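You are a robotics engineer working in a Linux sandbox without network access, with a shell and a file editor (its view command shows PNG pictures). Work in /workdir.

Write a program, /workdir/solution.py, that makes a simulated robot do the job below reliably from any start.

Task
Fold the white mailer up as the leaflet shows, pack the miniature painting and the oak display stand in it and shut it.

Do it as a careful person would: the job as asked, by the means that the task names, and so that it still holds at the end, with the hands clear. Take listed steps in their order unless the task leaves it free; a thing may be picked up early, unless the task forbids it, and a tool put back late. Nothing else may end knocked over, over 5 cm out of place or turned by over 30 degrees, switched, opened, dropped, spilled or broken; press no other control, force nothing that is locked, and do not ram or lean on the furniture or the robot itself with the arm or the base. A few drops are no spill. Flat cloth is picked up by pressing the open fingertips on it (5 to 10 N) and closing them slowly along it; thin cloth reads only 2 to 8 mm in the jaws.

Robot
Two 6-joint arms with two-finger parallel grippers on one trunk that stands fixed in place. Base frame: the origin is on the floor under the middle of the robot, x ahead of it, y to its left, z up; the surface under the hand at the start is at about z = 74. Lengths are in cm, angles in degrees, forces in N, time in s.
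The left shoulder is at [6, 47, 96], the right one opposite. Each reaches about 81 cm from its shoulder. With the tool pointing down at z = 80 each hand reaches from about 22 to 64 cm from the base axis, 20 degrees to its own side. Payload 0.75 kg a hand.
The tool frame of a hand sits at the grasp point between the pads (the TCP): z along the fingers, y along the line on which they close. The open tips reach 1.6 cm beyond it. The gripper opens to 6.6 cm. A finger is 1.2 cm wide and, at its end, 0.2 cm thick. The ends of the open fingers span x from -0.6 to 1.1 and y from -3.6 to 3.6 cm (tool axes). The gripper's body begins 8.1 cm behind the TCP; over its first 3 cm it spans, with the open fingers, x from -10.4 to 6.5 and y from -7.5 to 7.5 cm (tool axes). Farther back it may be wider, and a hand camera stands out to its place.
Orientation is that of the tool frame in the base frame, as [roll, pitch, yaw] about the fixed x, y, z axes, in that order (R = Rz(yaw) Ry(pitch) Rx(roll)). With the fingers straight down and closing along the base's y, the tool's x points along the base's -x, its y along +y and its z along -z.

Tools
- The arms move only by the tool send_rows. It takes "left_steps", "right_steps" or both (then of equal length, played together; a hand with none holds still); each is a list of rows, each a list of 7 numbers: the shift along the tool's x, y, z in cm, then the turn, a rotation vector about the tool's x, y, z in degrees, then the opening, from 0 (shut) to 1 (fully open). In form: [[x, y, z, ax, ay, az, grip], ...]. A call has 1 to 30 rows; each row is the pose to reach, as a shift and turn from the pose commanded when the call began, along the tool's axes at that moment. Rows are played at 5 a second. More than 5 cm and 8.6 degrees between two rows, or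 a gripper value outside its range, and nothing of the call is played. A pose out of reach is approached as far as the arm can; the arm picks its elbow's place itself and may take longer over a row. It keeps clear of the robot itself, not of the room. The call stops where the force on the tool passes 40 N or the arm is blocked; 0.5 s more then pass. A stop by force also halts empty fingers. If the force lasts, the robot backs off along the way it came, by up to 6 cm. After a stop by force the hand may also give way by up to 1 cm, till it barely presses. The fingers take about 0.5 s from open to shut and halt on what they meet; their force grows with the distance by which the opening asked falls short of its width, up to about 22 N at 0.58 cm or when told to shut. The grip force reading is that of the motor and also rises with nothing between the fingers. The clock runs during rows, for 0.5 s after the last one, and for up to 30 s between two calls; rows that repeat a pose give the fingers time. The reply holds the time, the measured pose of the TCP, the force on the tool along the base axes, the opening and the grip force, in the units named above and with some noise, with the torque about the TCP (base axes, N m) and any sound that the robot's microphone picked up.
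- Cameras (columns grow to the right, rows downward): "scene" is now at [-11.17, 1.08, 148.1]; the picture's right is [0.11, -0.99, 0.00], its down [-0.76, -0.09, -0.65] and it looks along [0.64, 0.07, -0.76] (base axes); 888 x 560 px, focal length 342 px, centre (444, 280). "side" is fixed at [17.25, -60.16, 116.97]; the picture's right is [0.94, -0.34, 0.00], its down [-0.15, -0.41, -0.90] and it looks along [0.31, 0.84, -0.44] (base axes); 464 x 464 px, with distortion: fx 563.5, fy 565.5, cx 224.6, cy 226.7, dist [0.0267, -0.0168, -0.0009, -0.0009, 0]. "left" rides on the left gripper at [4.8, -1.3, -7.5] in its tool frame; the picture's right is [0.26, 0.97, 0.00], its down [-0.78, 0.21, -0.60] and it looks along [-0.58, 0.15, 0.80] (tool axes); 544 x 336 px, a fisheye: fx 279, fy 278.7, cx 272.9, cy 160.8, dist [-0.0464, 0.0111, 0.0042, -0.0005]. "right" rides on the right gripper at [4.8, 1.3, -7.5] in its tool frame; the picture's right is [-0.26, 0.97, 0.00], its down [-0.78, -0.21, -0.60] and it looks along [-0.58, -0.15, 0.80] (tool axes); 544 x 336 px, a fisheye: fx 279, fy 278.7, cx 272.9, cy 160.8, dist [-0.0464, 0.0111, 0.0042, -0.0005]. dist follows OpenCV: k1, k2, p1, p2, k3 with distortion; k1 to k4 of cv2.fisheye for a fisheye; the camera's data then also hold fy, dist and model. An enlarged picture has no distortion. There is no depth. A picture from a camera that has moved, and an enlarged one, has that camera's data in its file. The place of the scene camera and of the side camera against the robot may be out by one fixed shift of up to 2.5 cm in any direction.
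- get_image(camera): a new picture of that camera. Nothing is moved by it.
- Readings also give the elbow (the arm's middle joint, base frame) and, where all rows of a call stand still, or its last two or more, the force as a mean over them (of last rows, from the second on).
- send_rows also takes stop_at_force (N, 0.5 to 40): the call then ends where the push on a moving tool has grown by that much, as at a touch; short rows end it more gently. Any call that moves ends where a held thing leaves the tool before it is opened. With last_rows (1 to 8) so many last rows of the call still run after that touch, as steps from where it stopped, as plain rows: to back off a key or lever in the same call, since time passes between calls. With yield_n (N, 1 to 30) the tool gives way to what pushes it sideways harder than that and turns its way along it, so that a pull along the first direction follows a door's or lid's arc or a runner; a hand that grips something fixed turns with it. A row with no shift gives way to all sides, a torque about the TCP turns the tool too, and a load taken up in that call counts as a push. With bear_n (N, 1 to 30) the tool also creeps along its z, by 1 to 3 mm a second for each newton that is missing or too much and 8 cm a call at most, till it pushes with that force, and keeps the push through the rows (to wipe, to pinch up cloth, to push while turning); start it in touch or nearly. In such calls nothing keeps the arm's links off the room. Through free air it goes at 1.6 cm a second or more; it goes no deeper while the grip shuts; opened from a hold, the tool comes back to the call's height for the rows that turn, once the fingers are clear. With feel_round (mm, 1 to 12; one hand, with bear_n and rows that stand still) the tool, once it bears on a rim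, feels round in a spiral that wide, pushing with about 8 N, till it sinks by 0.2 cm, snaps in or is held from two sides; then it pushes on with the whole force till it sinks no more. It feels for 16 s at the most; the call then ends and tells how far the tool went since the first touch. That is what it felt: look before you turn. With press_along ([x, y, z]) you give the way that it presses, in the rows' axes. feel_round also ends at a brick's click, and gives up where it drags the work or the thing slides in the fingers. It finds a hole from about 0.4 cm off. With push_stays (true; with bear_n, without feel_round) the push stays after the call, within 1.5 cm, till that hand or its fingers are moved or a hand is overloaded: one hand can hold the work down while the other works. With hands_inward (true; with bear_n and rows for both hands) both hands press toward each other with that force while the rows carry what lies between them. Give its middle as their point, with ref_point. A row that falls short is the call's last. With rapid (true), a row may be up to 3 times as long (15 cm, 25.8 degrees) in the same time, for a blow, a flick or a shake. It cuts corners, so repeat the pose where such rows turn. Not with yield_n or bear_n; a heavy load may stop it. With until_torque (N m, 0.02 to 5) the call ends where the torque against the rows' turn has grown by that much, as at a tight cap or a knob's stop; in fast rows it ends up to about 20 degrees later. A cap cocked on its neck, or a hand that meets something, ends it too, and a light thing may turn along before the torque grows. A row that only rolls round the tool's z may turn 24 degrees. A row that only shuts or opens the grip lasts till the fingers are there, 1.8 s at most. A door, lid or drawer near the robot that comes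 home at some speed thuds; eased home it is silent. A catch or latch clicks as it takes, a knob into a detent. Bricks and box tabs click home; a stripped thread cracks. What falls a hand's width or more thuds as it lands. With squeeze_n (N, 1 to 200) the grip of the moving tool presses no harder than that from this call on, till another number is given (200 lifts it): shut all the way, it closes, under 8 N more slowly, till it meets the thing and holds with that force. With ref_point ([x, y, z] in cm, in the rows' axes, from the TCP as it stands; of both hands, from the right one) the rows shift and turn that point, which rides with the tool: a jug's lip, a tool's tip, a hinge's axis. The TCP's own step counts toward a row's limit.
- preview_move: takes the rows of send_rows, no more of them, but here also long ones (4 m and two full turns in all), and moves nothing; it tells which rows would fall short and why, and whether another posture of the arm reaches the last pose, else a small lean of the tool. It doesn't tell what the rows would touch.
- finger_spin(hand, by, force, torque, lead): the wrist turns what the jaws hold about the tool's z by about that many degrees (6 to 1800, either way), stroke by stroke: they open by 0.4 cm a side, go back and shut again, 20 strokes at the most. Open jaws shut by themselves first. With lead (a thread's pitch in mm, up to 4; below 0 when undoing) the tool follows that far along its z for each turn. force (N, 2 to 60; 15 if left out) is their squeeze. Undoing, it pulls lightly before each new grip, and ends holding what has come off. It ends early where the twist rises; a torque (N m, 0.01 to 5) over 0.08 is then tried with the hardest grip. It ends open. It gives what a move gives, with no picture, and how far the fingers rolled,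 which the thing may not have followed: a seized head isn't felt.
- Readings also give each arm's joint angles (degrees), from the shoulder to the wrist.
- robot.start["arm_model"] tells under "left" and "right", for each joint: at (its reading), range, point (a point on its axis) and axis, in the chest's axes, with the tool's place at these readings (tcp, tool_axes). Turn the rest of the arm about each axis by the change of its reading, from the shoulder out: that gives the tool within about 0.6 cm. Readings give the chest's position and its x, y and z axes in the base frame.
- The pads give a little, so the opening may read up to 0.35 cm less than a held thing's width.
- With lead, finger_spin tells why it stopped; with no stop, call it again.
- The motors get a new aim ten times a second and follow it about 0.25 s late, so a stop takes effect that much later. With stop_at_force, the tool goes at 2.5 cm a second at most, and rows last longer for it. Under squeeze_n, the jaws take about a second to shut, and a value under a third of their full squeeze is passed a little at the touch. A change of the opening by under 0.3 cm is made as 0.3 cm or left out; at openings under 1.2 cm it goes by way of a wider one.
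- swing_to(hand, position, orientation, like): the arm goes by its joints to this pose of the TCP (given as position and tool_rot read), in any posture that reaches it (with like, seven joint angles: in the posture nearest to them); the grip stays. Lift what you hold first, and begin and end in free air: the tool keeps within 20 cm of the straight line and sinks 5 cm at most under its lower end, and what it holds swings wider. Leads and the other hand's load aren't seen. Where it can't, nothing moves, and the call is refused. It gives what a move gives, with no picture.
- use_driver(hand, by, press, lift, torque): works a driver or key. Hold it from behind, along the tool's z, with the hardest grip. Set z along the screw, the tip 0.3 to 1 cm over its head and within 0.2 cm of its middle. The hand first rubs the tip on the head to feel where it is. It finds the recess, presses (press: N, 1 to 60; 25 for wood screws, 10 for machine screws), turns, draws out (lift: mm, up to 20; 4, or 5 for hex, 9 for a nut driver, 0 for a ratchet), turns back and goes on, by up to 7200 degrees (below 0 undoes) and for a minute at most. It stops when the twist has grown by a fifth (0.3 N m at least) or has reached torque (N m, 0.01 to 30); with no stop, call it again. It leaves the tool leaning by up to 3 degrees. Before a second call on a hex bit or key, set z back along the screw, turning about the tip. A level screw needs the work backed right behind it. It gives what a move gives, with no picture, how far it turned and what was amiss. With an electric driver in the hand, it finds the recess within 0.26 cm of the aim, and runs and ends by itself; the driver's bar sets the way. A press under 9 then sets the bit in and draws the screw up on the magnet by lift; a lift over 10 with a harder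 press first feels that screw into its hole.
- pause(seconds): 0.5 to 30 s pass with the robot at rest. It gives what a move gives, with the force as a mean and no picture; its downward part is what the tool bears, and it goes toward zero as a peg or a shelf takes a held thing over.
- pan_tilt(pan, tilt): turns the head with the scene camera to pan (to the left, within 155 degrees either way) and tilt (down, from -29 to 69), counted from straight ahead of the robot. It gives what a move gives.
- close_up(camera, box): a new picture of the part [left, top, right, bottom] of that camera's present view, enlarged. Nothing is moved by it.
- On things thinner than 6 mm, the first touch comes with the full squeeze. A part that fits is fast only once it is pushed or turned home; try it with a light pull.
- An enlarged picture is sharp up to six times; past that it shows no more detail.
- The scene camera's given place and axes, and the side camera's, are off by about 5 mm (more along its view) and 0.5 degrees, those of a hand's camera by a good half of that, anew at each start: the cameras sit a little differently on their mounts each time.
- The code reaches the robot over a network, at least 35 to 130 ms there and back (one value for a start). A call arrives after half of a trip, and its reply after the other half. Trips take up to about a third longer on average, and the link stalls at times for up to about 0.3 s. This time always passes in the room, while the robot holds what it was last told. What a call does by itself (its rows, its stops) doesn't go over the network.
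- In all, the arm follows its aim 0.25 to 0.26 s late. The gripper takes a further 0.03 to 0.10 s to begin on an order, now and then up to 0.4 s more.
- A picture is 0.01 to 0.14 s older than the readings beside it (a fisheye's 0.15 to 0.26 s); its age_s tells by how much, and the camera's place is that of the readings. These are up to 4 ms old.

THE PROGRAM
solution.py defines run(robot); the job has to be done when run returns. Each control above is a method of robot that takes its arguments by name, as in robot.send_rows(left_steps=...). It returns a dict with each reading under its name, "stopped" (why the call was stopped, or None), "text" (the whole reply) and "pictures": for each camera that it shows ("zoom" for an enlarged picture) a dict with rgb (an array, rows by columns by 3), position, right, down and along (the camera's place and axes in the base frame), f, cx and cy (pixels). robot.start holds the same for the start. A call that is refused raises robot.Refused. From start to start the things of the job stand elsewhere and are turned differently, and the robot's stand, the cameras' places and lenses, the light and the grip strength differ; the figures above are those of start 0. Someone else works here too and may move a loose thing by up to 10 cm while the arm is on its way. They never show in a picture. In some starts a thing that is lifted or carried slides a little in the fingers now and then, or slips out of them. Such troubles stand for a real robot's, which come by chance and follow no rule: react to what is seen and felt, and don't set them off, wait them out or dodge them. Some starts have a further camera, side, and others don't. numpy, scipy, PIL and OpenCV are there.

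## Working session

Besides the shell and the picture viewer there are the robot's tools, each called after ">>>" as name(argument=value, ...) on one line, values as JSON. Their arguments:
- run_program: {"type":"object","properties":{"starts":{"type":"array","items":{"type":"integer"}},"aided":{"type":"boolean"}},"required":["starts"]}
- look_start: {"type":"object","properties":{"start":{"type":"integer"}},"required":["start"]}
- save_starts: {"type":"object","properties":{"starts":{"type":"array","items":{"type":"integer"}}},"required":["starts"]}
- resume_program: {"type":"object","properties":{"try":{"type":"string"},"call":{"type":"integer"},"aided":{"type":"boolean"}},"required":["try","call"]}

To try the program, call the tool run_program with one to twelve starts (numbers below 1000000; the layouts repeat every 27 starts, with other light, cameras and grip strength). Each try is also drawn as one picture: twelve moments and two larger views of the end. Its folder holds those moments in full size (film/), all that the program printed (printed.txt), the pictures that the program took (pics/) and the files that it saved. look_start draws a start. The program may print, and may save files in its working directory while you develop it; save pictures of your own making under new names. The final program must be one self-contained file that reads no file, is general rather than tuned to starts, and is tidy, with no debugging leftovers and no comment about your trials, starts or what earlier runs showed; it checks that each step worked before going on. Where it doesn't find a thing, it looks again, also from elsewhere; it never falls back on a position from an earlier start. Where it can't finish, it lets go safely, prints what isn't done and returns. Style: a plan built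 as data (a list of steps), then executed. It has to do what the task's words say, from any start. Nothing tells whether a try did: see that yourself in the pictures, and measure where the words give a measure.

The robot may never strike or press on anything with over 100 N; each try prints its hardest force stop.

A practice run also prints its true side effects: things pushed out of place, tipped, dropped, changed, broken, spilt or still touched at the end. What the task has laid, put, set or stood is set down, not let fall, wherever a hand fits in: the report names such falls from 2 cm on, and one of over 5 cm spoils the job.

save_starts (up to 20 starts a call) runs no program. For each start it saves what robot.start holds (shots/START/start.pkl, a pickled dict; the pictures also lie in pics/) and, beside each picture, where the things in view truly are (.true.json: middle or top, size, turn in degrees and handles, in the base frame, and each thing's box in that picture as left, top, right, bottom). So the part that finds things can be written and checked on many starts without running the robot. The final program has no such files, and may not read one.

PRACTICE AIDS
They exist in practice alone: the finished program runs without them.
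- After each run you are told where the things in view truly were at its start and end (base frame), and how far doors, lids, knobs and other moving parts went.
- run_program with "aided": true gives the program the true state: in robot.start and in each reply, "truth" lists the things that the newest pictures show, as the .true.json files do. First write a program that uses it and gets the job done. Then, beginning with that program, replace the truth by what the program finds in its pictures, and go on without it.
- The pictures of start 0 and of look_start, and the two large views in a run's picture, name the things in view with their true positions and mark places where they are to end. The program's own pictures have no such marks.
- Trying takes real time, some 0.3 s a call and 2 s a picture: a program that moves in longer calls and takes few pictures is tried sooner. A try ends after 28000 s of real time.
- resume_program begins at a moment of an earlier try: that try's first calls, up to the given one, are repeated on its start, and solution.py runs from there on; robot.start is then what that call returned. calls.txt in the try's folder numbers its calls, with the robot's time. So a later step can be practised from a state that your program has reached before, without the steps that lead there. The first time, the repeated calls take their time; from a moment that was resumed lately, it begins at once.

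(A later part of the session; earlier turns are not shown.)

>>> resume_program(try="039_start4", call=227, aided=true)

```text
start 4: the program ran to its end; ended at 767 s after 86 calls; force stops 0; side effects: mailer is still touched; mailer right inner is still touched; picture: runs/049_start4/film.png
truly, at the start (base frame, cm): white mailer middle [36.2, 12.9, 74.1], turned -126.0 degrees; miniature painting middle [35.5, 42.6, 74.9], turned -35.0 degrees; white mailer inside top [36.5, 12.7, 74.3], turned -126.0 degrees; oak display stand middle [43.8, -13.6, 74.8], turned -30.0 degrees; white mailer right wall top middle [27.1, 0.2, 74.1], turned to 0.0 degrees (shut 90.0, open 0.0); white mailer right outer wall middle [29.0, 2.9, 74.1], turned to -0.0 degrees (shut 90.0, open 0.0); white mailer right inner wall middle [25.2, -2.4, 74.1], turned to 0.0 degrees (shut 90.0, open 0.0); white mailer right back ear middle [36.4, -1.4, 74.1], turned to 0.0 degrees (shut 90.0, open 0.0); white mailer right front ear middle [22.6, 8.5, 74.1], turned to -0.0 degrees (shut 90.0, open 0.0); white mailer right lid wing middle [44.1, -5.5, 74.1], turned to 0.0 degrees (shut 90.0, open 0.0); white mailer back wall middle [43.2, 7.9, 74.1], turned to -0.0 degrees (shut 90.0, open 0.0); white mailer front wall middle [29.2, 17.9, 74.1], turned to 0.0 degrees (shut 90.0, open 0.0); white mailer lid middle [50.1, 3.0, 74.1], turned to -0.0 degrees (shut 90.0, open 0.0); white mailer left front ear middle [36.0, 27.2, 74.1], turned to -0.0 degrees (shut 90.0, open 0.0); white mailer left inner wall middle [47.2, 28.2, 74.1], turned to 0.0 degrees (shut 90.0, open 0.0); white mailer left wall top middle [45.3, 25.6, 74.1], turned to 0.0 degrees (shut 90.0, open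 0.0)
truly, at the end (base frame, cm): white mailer middle [36.3, 6.6, 74.1], turned -82.0 degrees; miniature painting middle [35.5, 42.6, 74.9], turned -35.0 degrees; white mailer inside top [36.7, 6.6, 74.3], turned -82.0 degrees; oak display stand middle [48.0, -27.3, 74.8], turned 1.0 degrees; white mailer right front ear middle [33.9, -3.5, 77.3], turned to 73.1 degrees (shut 90.0, open 0.0); white mailer front wall middle [30.2, 5.8, 77.0], turned to 80.1 degrees (shut 90.0, open 0.0); white mailer left inner wall middle [35.0, 16.9, 80.7], turned to 71.6 degrees (shut 90.0, open 0.0); white mailer right outer wall middle [37.9, -5.1, 75.8], turned to 34.2 degrees (shut 90.0, open 0.0); white mailer right back ear middle [41.1, -2.1, 77.3], turned to 84.5 degrees (shut 90.0, open 0.0); white mailer left front ear middle [31.4, 15.4, 77.3], turned to 82.2 degrees (shut 90.0, open 0.0); white mailer right inner wall middle [37.9, -5.3, 79.9], turned to 64.9 degrees (shut 90.0, open 0.0); white mailer left wall top middle [34.6, 19.5, 79.1], turned to 32.3 degrees (shut 90.0, open 0.0); white mailer back wall middle [42.4, 7.4, 77.1], turned to 81.6 degrees (shut 90.0, open 0.0); white mailer right wall top middle [38.2, -7.6, 77.8], turned to 44.2 degrees (shut 90.0, open 0.0); white mailer left outer wall middle [34.9, 17.7, 76.5], turned to 51.9 degrees (shut 90.0, open 0.0); white mailer left lid wing middle [41.7, 17.7, 85.6], turned to 13.5 degrees (shut 90.0, open 0.0)
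truly, parts that move: white mailer right wall top turns from 90 (shut) to 0 (open) degrees: 0 at the start, 0 to 83.9 on the way, 44.2 at the end; white mailer right outer wall turns from 90 (shut) to 0 (open) degrees: -0 at the start, -0 to 90.4 on the way, 34.2 at the end; white mailer right inner wall turns from 90 (shut) to 0 (open) degrees: 0 at the start, 0 to 110.7 on the way, 64.9 at the end; white mailer right back ear turns from 90 (shut) to 0 (open) degrees: 0 at the start, 0 to 91.6 on the way, 84.5 at the end; white mailer right front ear turns from 90 (shut) to 0 (open) degrees: -0 at the start, -0 to 90.2 on the way, 73.1 at the end; white mailer right lid wing turns from 90 (shut) to 0 (open) degrees: 0 at the start, 0 to 0 on the way, 0 at the end; white mailer back wall turns from 90 (shut) to 0 (open) degrees: -0 at the start, -0 to 83.3 on the way, 81.6 at the end; white mailer front wall turns from 90 (shut) to 0 (open) degrees: 0 at the start, 0 to 89.9 on the way, 80.1 at the end
 Rout=88 Rtop=84 f=89
side 22 r: [ 6.2  -0.98  1.84] miss0.3 gap 3.35 g1 F[15. -8.  6.] box 37.1,4.6,-86 LbE=90 LfE=90 Lin=119 Lout=90 Ltop=61 RbE=89 RfE=89 Rin=70 Rout=88 Rtop=83 b=83 f=89
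squeeze r: [ 8.93 -0.97  1.67] miss0.3 gap 0.85 g18 F[-6.  4.  0.] box 37.1,4.7,-86 LbE=90 LfE=90 Lin=119 Lout=90 Ltop=61 RbE=90 RfE=90 Rin=111 Rout=90 Rtop=69 b=83 f=89
down r: [ 8.89 -0.93  1.65] miss0.6 gap 0.84 g20 F[ 19. -11.  22.] box 37.1,4.7,-86 LbE=90 LfE=90 Lin=119 Lout=90 Ltop=61 RbE=90 RfE=90 Rin=110 Rout=90 Rtop=70 b=83 f=89
   box 37.2,4.7,-86 LbE=90 LfE=90 Lin=119 Lout=90 Ltop=61 RbE=90 RfE=90 Rin=109 Rout=90 Rtop=71 b=83 f=89
== seatR
open r: [ 8.67 -0.98  1.9 ] miss0.5 gap 2.53 g0 F[-13.   9. -10.] box 37.2,4.7,-86 LbE=90 LfE=90 Lin=119 Lout=90 Ltop=61 RbE=90 RfE=90 Rin=109 Rout=90 Rtop=70 b=83 f=89
out r: [10.84 -4.68 11.17] miss0.6 gap 6.59 g0 F[-16.  10.  -6.] box 37.2,4.7,-86 LbE=90 LfE=90 Lin=119 LlidW=14 Lout=90 Ltop=61 RfE=89 Rin=65 Rout=55 Rtop=44 b=83 f=89
behind r: [9.7  1.03 2.26] miss0.1 gap 6.59 g0 F[ 11. -11.   8.] box 37.2,4.7,-86 LbE=90 LfE=90 Lin=119 Lout=90 Ltop=61 RbE=87 RfE=89 Rin=63 Rout=75 Rtop=44 f=89
on r: [9.37 0.79 2.44] miss0.3 gap 4.47 g0 F[-0.  2.  7.] box 37.2,4.7,-86 LbE=90 LfE=90 Lin=119 Lout=90 Ltop=61 RbE=88 RfE=89 Rin=63 Rout=85 Rtop=47 f=89
press 8 r: [9.31 0.84 2.36] miss0.5 gap 3.79 g6 F[ 6. -9. 17.] box 37.2,4.8,-85 LbE=90 LfE=90 Lin=119 Lout=90 Ltop=61 RbE=89 RfE=89 Rin=77 Rout=85 Rtop=58 f=89
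press 14 r: [9.32 0.84 2.21] miss0.4 gap 3.89 g8 F[-2.  2. 16.] box 37.2,4.7,-85 LbE=90 LfE=90 Lin=119 Lout=90 Ltop=61 RbE=89 RfE=89 Rin=76 Rout=86 Rtop=60 f=89
press 20 r: [9.32 0.85 2.19] miss0.4 gap 3.89 g8 F[-7.  6. 18.] box 37.2,4.7,-86 LbE=90 LfE=90 Lin=119 Lout=90 Ltop=61 RbE=89 RfE=89 Rin=75 Rout=86 Rtop=62 f=89
off r: [16.55 -1.85 11.07] miss0.2 gap 6.58 g0 F[-6. 13. -9.] box 37.2,4.7,-86 LbE=90 LfE=90 Lin=119 LlidW=14 Lout=90 Ltop=61 Rin=63 Rout=51 Rtop=45 b=83 f=89
   box 37.2,4.7,-86 LbE=90 LfE=90 Lin=119 LlidW=14 Lout=90 Ltop=61 Rin=63 Rout=51 Rtop=45 b=83 f=89
== outL
open l: [-9.67 -0.96  1.  ] miss0.9 gap 2.53 g1 F[-5.  2. -7.] box 37.0,5.8,-85 LbE=89 LfE=89 Lin=112 Lout=89 Ltop=52 RbE=85 RfE=89 Rin=63 Rout=40 Rtop=44 b=83 f=83
out l: [-11.08  -5.07  10.48] miss0.5 gap 6.59 g0 F[12.  7. -6.] box 36.3,6.6,-82 LfE=82 Lin=72 LlidW=14 Lout=52 Ltop=32 RbE=84 RfE=73 Rin=65 Rout=34 Rtop=44 b=82 f=80
   box 36.3,6.6,-82 LfE=82 Lin=72 LlidW=14 Lout=52 Ltop=32 RbE=84 RfE=73 Rin=65 Rout=34 Rtop=44 b=82 f=80
FAILED lost
```

```bash
cd /workdir; wc -l dev/*.py; ls runs | tail -5
```

```text
   248 dev/core.py
   134 dev/core_old.py
    54 dev/dbg.py
    19 dev/e1.py
    12 dev/e10.py
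    11 dev/e11.py
    34 dev/e2.py
    38 dev/e3.py
    36 dev/e4.py
    51 dev/e5.py
    21 dev/e6.py
    38 dev/e7.py
    26 dev/e8.py
    19 dev/e9.py
   373 dev/job.py
   115 dev/lib0.py
    84 dev/mock.py
    68 dev/opt.py
    14 dev/q.py
    23 dev/run.py
    16 dev/sheet.py
     9 dev/tools.py
   200 dev/vis.py
  1643 total
045_start4
046_start4
047_start4
048_start4
049_start4
```

```bash
cd /workdir; cat dev/core.py
```

```text
"""Folds the white mailer, packs the painting and the stand, and shuts the lid."""
import re
import warnings
from dataclasses import dataclass, field, replace

import cv2
import numpy as np
from scipy.spatial.transform import Rotation as Rot

warnings.filterwarnings('ignore', message='Gimbal lock')
HANDS = ('left', 'right')
TABLE = 74.0
UP = np.array([0, 0, 1.])


class Failed(Exception):
    """A step that cannot be done."""


# ---------------------------------------------------------------- geometry
def sind(a):
    return np.sin(np.radians(a))


def cosd(a):
    return np.cos(np.radians(a))


def unit(v):
    return np.array(v, float)/np.linalg.norm(v)


def rpy(v):
    return Rot.from_euler('xyz', v, degrees=True).as_matrix()


def rot(axis, deg):
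    c, s = cosd(deg), sind(deg)
    return np.array({'x': [[1, 0, 0], [0, c, -s], [0, s, c]], 'y': [[c, 0, s], [0, 1, 0], [-s, 0, c]], 'z': [[c, -s, 0], [s, c, 0], [0, 0, 1]]}[axis])


def rotvec(R):
    return np.degrees(Rot.from_matrix(R).as_rotvec())


def turn(v):
    return Rot.from_rotvec(np.radians(v)).as_matrix()


def frame(z, x):
    """Tool axes with the fingers along z and the tool's x as near to x as can be."""
    z = unit(z); x = unit(np.array(x, float)-z*(np.array(x, float)@z))
    return np.column_stack([x, np.cross(z, x), z])


# ---------------------------------------------------------------- the arms
SHOULDER = {'left': np.array([6., 47, 96]), 'right': np.array([6., -47, 96])}
SENSE = {'left': -1, 'right': 1}
UPPER, FORE, HAND, CRANK = 30.594, 30.0, 19.97, 11.31
LOW, HIGH = np.array([-175, -104, 13, -174, -104, -174.]), np.array([175, 69.7, 177, 174, 125, 174.])
LAG = np.array([0.17, 1.0, 0.45, 0.2, 0.27, 0.25])            # degrees that friction holds each joint back
SAG = np.array([0, 0.025, 0.015, 0.09, 0.07, 0])              # degrees per cm of the hand's lever
STIFF = np.array([250, 300, 780, 100, 400, 30.])              # N cm per degree
TIP = np.array([0.33, 0, 1.62])                               # between the fingers' ends, in the tool frame
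OPEN = 6.6


def ik(hand, p, R, near=None):
    """Joint angles for a pose of the TCP, or None."""
    s = SENSE[hand]; w = p-HAND*R[:, 2]-SHOULDER[hand]; d = np.linalg.norm(w)
    if d >= UPPER+FORE:
        return None
    swivel = np.degrees(np.arctan2(w[1], w[0])); tilt = np.degrees(np.arctan2(np.hypot(w[0], w[1]), w[2]))
    a, b = (np.degrees(np.arccos((u*u+d*d-v*v)/(2*u*d))) for u, v in ((UPPER, FORE), (FORE, UPPER)))
    M = (rot('z', swivel)@rot('y', tilt+b)).T@R
    wrist = np.degrees([s*np.arctan2(M[1, 2], M[0, 2]), np.arccos(np.clip(M[2, 2], -1, 1)), s*np.arctan2(M[2, 1], -M[2, 0])])
    q = np.array([s*swivel, tilt-a-CRANK, a+b+CRANK, *wrist])
    if near is None:
        return q
    ways = [q, q*[1, 1, 1, 1, -1, 1]+[0, 0, 0, 180, 0, 180]]
    return min(((v-near+180) % 360-180+near for v in ways), key=lambda v: np.abs(v-near).sum())


def within(q, margin=0):
    return q is not None and bool(np.all(q >= LOW+margin) and np.all(q <= HIGH-margin))


def chain(hand, q):
    """The TCP, the tool's axes, and a point and the axis of every joint."""
    s = SENSE[hand]; base = rot('z', s*q[0]); shoulder = SHOULDER[hand]
    elbow = shoulder+UPPER*(base@rot('y', q[1]+CRANK))[:, 2]
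    fore = base@rot('y', q[1]+q[2]); wrist = elbow+FORE*fore[:, 2]
    rolled = fore@rot('z', s*q[3]); R = rolled@rot('y', q[4])@rot('z', s*q[5])
    return (wrist+HAND*R[:, 2], R, np.array([shoulder, shoulder, elbow, wrist, wrist, wrist]),
            np.array([s*UP, base[:, 1], base[:, 1], s*fore[:, 2], rolled[:, 1], s*R[:, 2]]))


@dataclass
class Aim:
    """Where a hand is to be: at is the end of the finger on the tool's side (-1 or 1; 0 for between the two)."""
    at: np.ndarray
    R: np.ndarray
    gap: float = OPEN
    side: int = 0
    push: np.ndarray = field(default_factory=lambda: np.zeros(3))     # the force that it is to bear with
    bite: float = 0.                                                  # how much narrower than gap the jaws are told to go
    note: dict = None

    def tip(self, side=0):
        return self.at+self.R[:, 1]*(side-self.side)*self.gap/2

    def outline(self):
        """Points on the edges of the finger that is meant, or of both."""
        b = np.arange(0, 5.8, 0.15); sides = [self.side] if self.side else [-1, 1]
        return np.concatenate([np.column_stack([x, s*y, -b])@self.R.T+self.tip(s) for s in sides for x in (-0.52-0.32*b, 0.52+0.19*b) for y in (0.08*b, 0.1+0.45*b)])

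    def toward(self, goal, f):
        mix = lambda a, b: a+f*(b-a)
        return Aim(mix(self.tip(goal.side), goal.at), self.R@turn(f*rotvec(self.R.T@goal.R)), mix(self.gap, goal.gap), goal.side,
                   mix(self.push, goal.push), mix(self.bite, goal.bite), goal.note)


class Arm:
    """One arm's readings, and what is known of their errors."""

    def __init__(self, rig, name):
        self.rig, self.name = rig, name
        self.offset = np.zeros(6)                                     # from the read to the true joint angles
        self.trail = np.array([-LAG, LAG])                            # what a joint trails by, going up and going down
        self.command = (*self.read(), self.gap/OPEN); self.aim = self.now()

    def read(self):
        return np.array(self.rig.last[self.name+'_position'], float), rpy(self.rig.last[self.name+'_tool_rot'])

    @property
    def gap(self):
        return self.rig.last[self.name+'_finger_gap']

    @property
    def force(self):
        return np.array(self.rig.last[self.name+'_contact_force'], float)

    def joints(self):
        raw = np.delete(np.array(self.rig.last[self.name+'_joint angles'], float), 2); q = ik(self.name, *self.read(), raw)
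        return raw if q is None or np.abs(q-raw).max() > 1.5 else q

    def now(self):
        p, R = chain(self.name, self.joints()+self.offset)[:2]
        return Aim(p+R@TIP, R, self.gap)

    def solve(self, aim, near=None):
        q = ik(self.name, aim.tip()-aim.R@TIP, aim.R, near)
        return None if q is None else q-self.offset

    def rows(self, aims):
        """Poses to command so that the soft joints end up at the aims; the last joint angles; the way that each joint went."""
        q = self.joints(); rows = []
        for aim in aims:
            last, q = q, self.solve(aim, q)
            if not within(q):
                raise Failed(f'the {self.name} hand cannot reach {aim.at.round(1)}')
            way = np.clip((q-last)/0.1, -1, 1); _, R, points, axes = chain(self.name, q)
            torque = lambda at, force: np.sum(np.cross(at-points, force)*axes, 1)
            trail = SAG*torque(points[3]+9*R[:, 2]-R[:, 0], -UP)+self.trail[0]*(1+way)/2+self.trail[1]*(1-way)/2
            rows.append((*chain(self.name, np.clip(q-trail+torque(aim.at, aim.push)/STIFF, LOW, HIGH))[:2], np.clip((aim.gap-aim.bite)/OPEN, 0, 1)))
        return rows, q, way


class Rig:
    def __init__(self, robot):
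        self.robot, self.last = robot, robot.start
        self.arms = {name: Arm(self, name) for name in HANDS}

    def swing(self, hand, aim):
        arm = self.arms[hand]; q = arm.solve(aim)
        if not within(q):
            raise Failed(f'the {hand} hand cannot reach {aim.at.round(1)}')
        p, R = chain(hand, q)[:2]
        self.last = self.robot.swing_to(hand=hand, position=p.tolist(), orientation=Rot.from_matrix(R).as_euler('xyz', degrees=True).tolist(), like=np.insert(q, 2, 0).tolist())
        arm.command = p, R, arm.command[2]; arm.aim = replace(arm.aim, at=aim.tip(), R=aim.R, side=0)

    def move(self, ways, step=2.0, spin=5.0, hold=0, free=False, **options):
        """Takes each hand named in ways through its aims, in step with the other. Returns why it stopped, if it did."""
        ways = {self.arms[hand]: way if isinstance(way, list) else [way] for hand, way in ways.items()}
        aims = {arm: [arm.aim] for arm in ways}
        for i in range(max(map(len, ways.values()))):
            legs = {arm: (aims[arm][-1], way[min(i, len(way)-1)]) for arm, way in ways.items()}
            n = int(np.ceil(max(max(np.linalg.norm(b.at-a.tip(b.side))/step, np.linalg.norm(rotvec(a.R.T@b.R))/spin, np.linalg.norm(b.push-a.push)/10, abs(b.side*(b.gap-a.gap))/0.6, 0.1) for a, b in legs.values())))
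            for arm, (a, b) in legs.items():
                aims[arm] += [a.toward(b, (k+1)/n) for k in range(n)]
        plans = {arm: arm.rows(aims[arm][1:]) for arm in ways}; before = {arm: arm.joints() for arm in ways}
        stopped = self.send({arm: rows+rows[-1:]*hold for arm, (rows, _, _) in plans.items()}, **options)
        for arm, (_, q, way) in plans.items():
            arm.aim = aims[arm][-1]
            if free and not stopped:
                for j in np.nonzero((np.abs(way) == 1) & (np.abs(arm.joints()-before[arm]) > 0.3))[0]:
                    arm.trail[int(way[j] < 0), j] += 0.4*np.clip(arm.joints()[j]-q[j], -0.5, 0.5)
        if stopped:
            for arm in self.arms.values():
                arm.command = (*arm.read(), arm.command[2]); arm.aim = replace(arm.now(), gap=arm.aim.gap, bite=arm.aim.bite)
        return stopped

    def send(self, rows, **options):
        done = {arm: [arm.command] for arm in rows}
        while next(iter(rows.values())):
            if any(np.linalg.norm(r[0][0]-done[arm][-1][0]) > 4.8 or np.linalg.norm(rotvec(done[arm][-1][1].T@r[0][1])) > 8.3 for arm, r in rows.items()):
                for arm, r in rows.items():
                    p, R = done[arm][-1][:2]; r.insert(0, ((p+r[0][0])/2, R@turn(rotvec(R.T@r[0][1])/2), r[0][2]))
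            else:
                for arm, r in rows.items():
                    done[arm].append(r.pop(0))
        for i in range(1, len(next(iter(done.values()))), 30):
            steps = {}
            for arm, r in done.items():
                p0, R0, _ = arm.command; arm.command = r[i:i+30][-1]
                steps[arm.name+'_steps'] = [[*(R0.T@(p-p0)).tolist(), *rotvec(R0.T@R).tolist(), float(grip)] for p, R, grip in r[i:i+30]]
            self.last = self.robot.send_rows(**steps, **options)
            eased = re.search(r'row (\d+).*held thing left', self.last['stopped'] or '')
            if eased:                                                 # card that eases between the fingers counts as lost
                rest = {arm: r[min(i+int(eased[1])-1, len(r)-1):] for arm, r in done.items()}
                rest = {arm: rest.get(arm, [arm.command]*len(next(iter(rest.values())))) for arm in self.arms.values()}
                for arm in rest:
                    arm.command = (*arm.read(), arm.command[2])
                return self.send(rest, **options)
            if self.last['stopped'] or 'out of reach' in self.last['text']:
                return self.last['stopped'] or 'out of reach'
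        return None

    def travel(self, ways, **options):
        """A move through free air, on which the wrist rolls the way that its range allows."""
        paths = {}
        for hand, way in ways.items():
            arm = self.arms[hand]; start = arm.aim; q = arm.joints(); paths[hand] = []
            for goal in way if isinstance(way, list) else [way]:
                end = arm.solve(goal)
                if not within(end):
                    raise Failed(f'the {hand} hand cannot reach {goal.at.round(1)}')
                for f in (0.25, 0.5, 0.75):
                    between = replace(start.toward(goal, f), R=chain(hand, q+f*(end-q)+arm.offset)[1])
                    paths[hand].append(between)
                paths[hand].append(goal); start, q = goal, end
        return self.move(paths, step=4., spin=7.5, free=True, **options)

    def settle(self, hand, tolerance=0.08, tries=3):
        arm = self.arms[hand]
        for _ in range(tries):
            if np.linalg.norm(arm.now().at-arm.aim.tip()) > tolerance:
                self.move({hand: arm.aim}, free=True)
```

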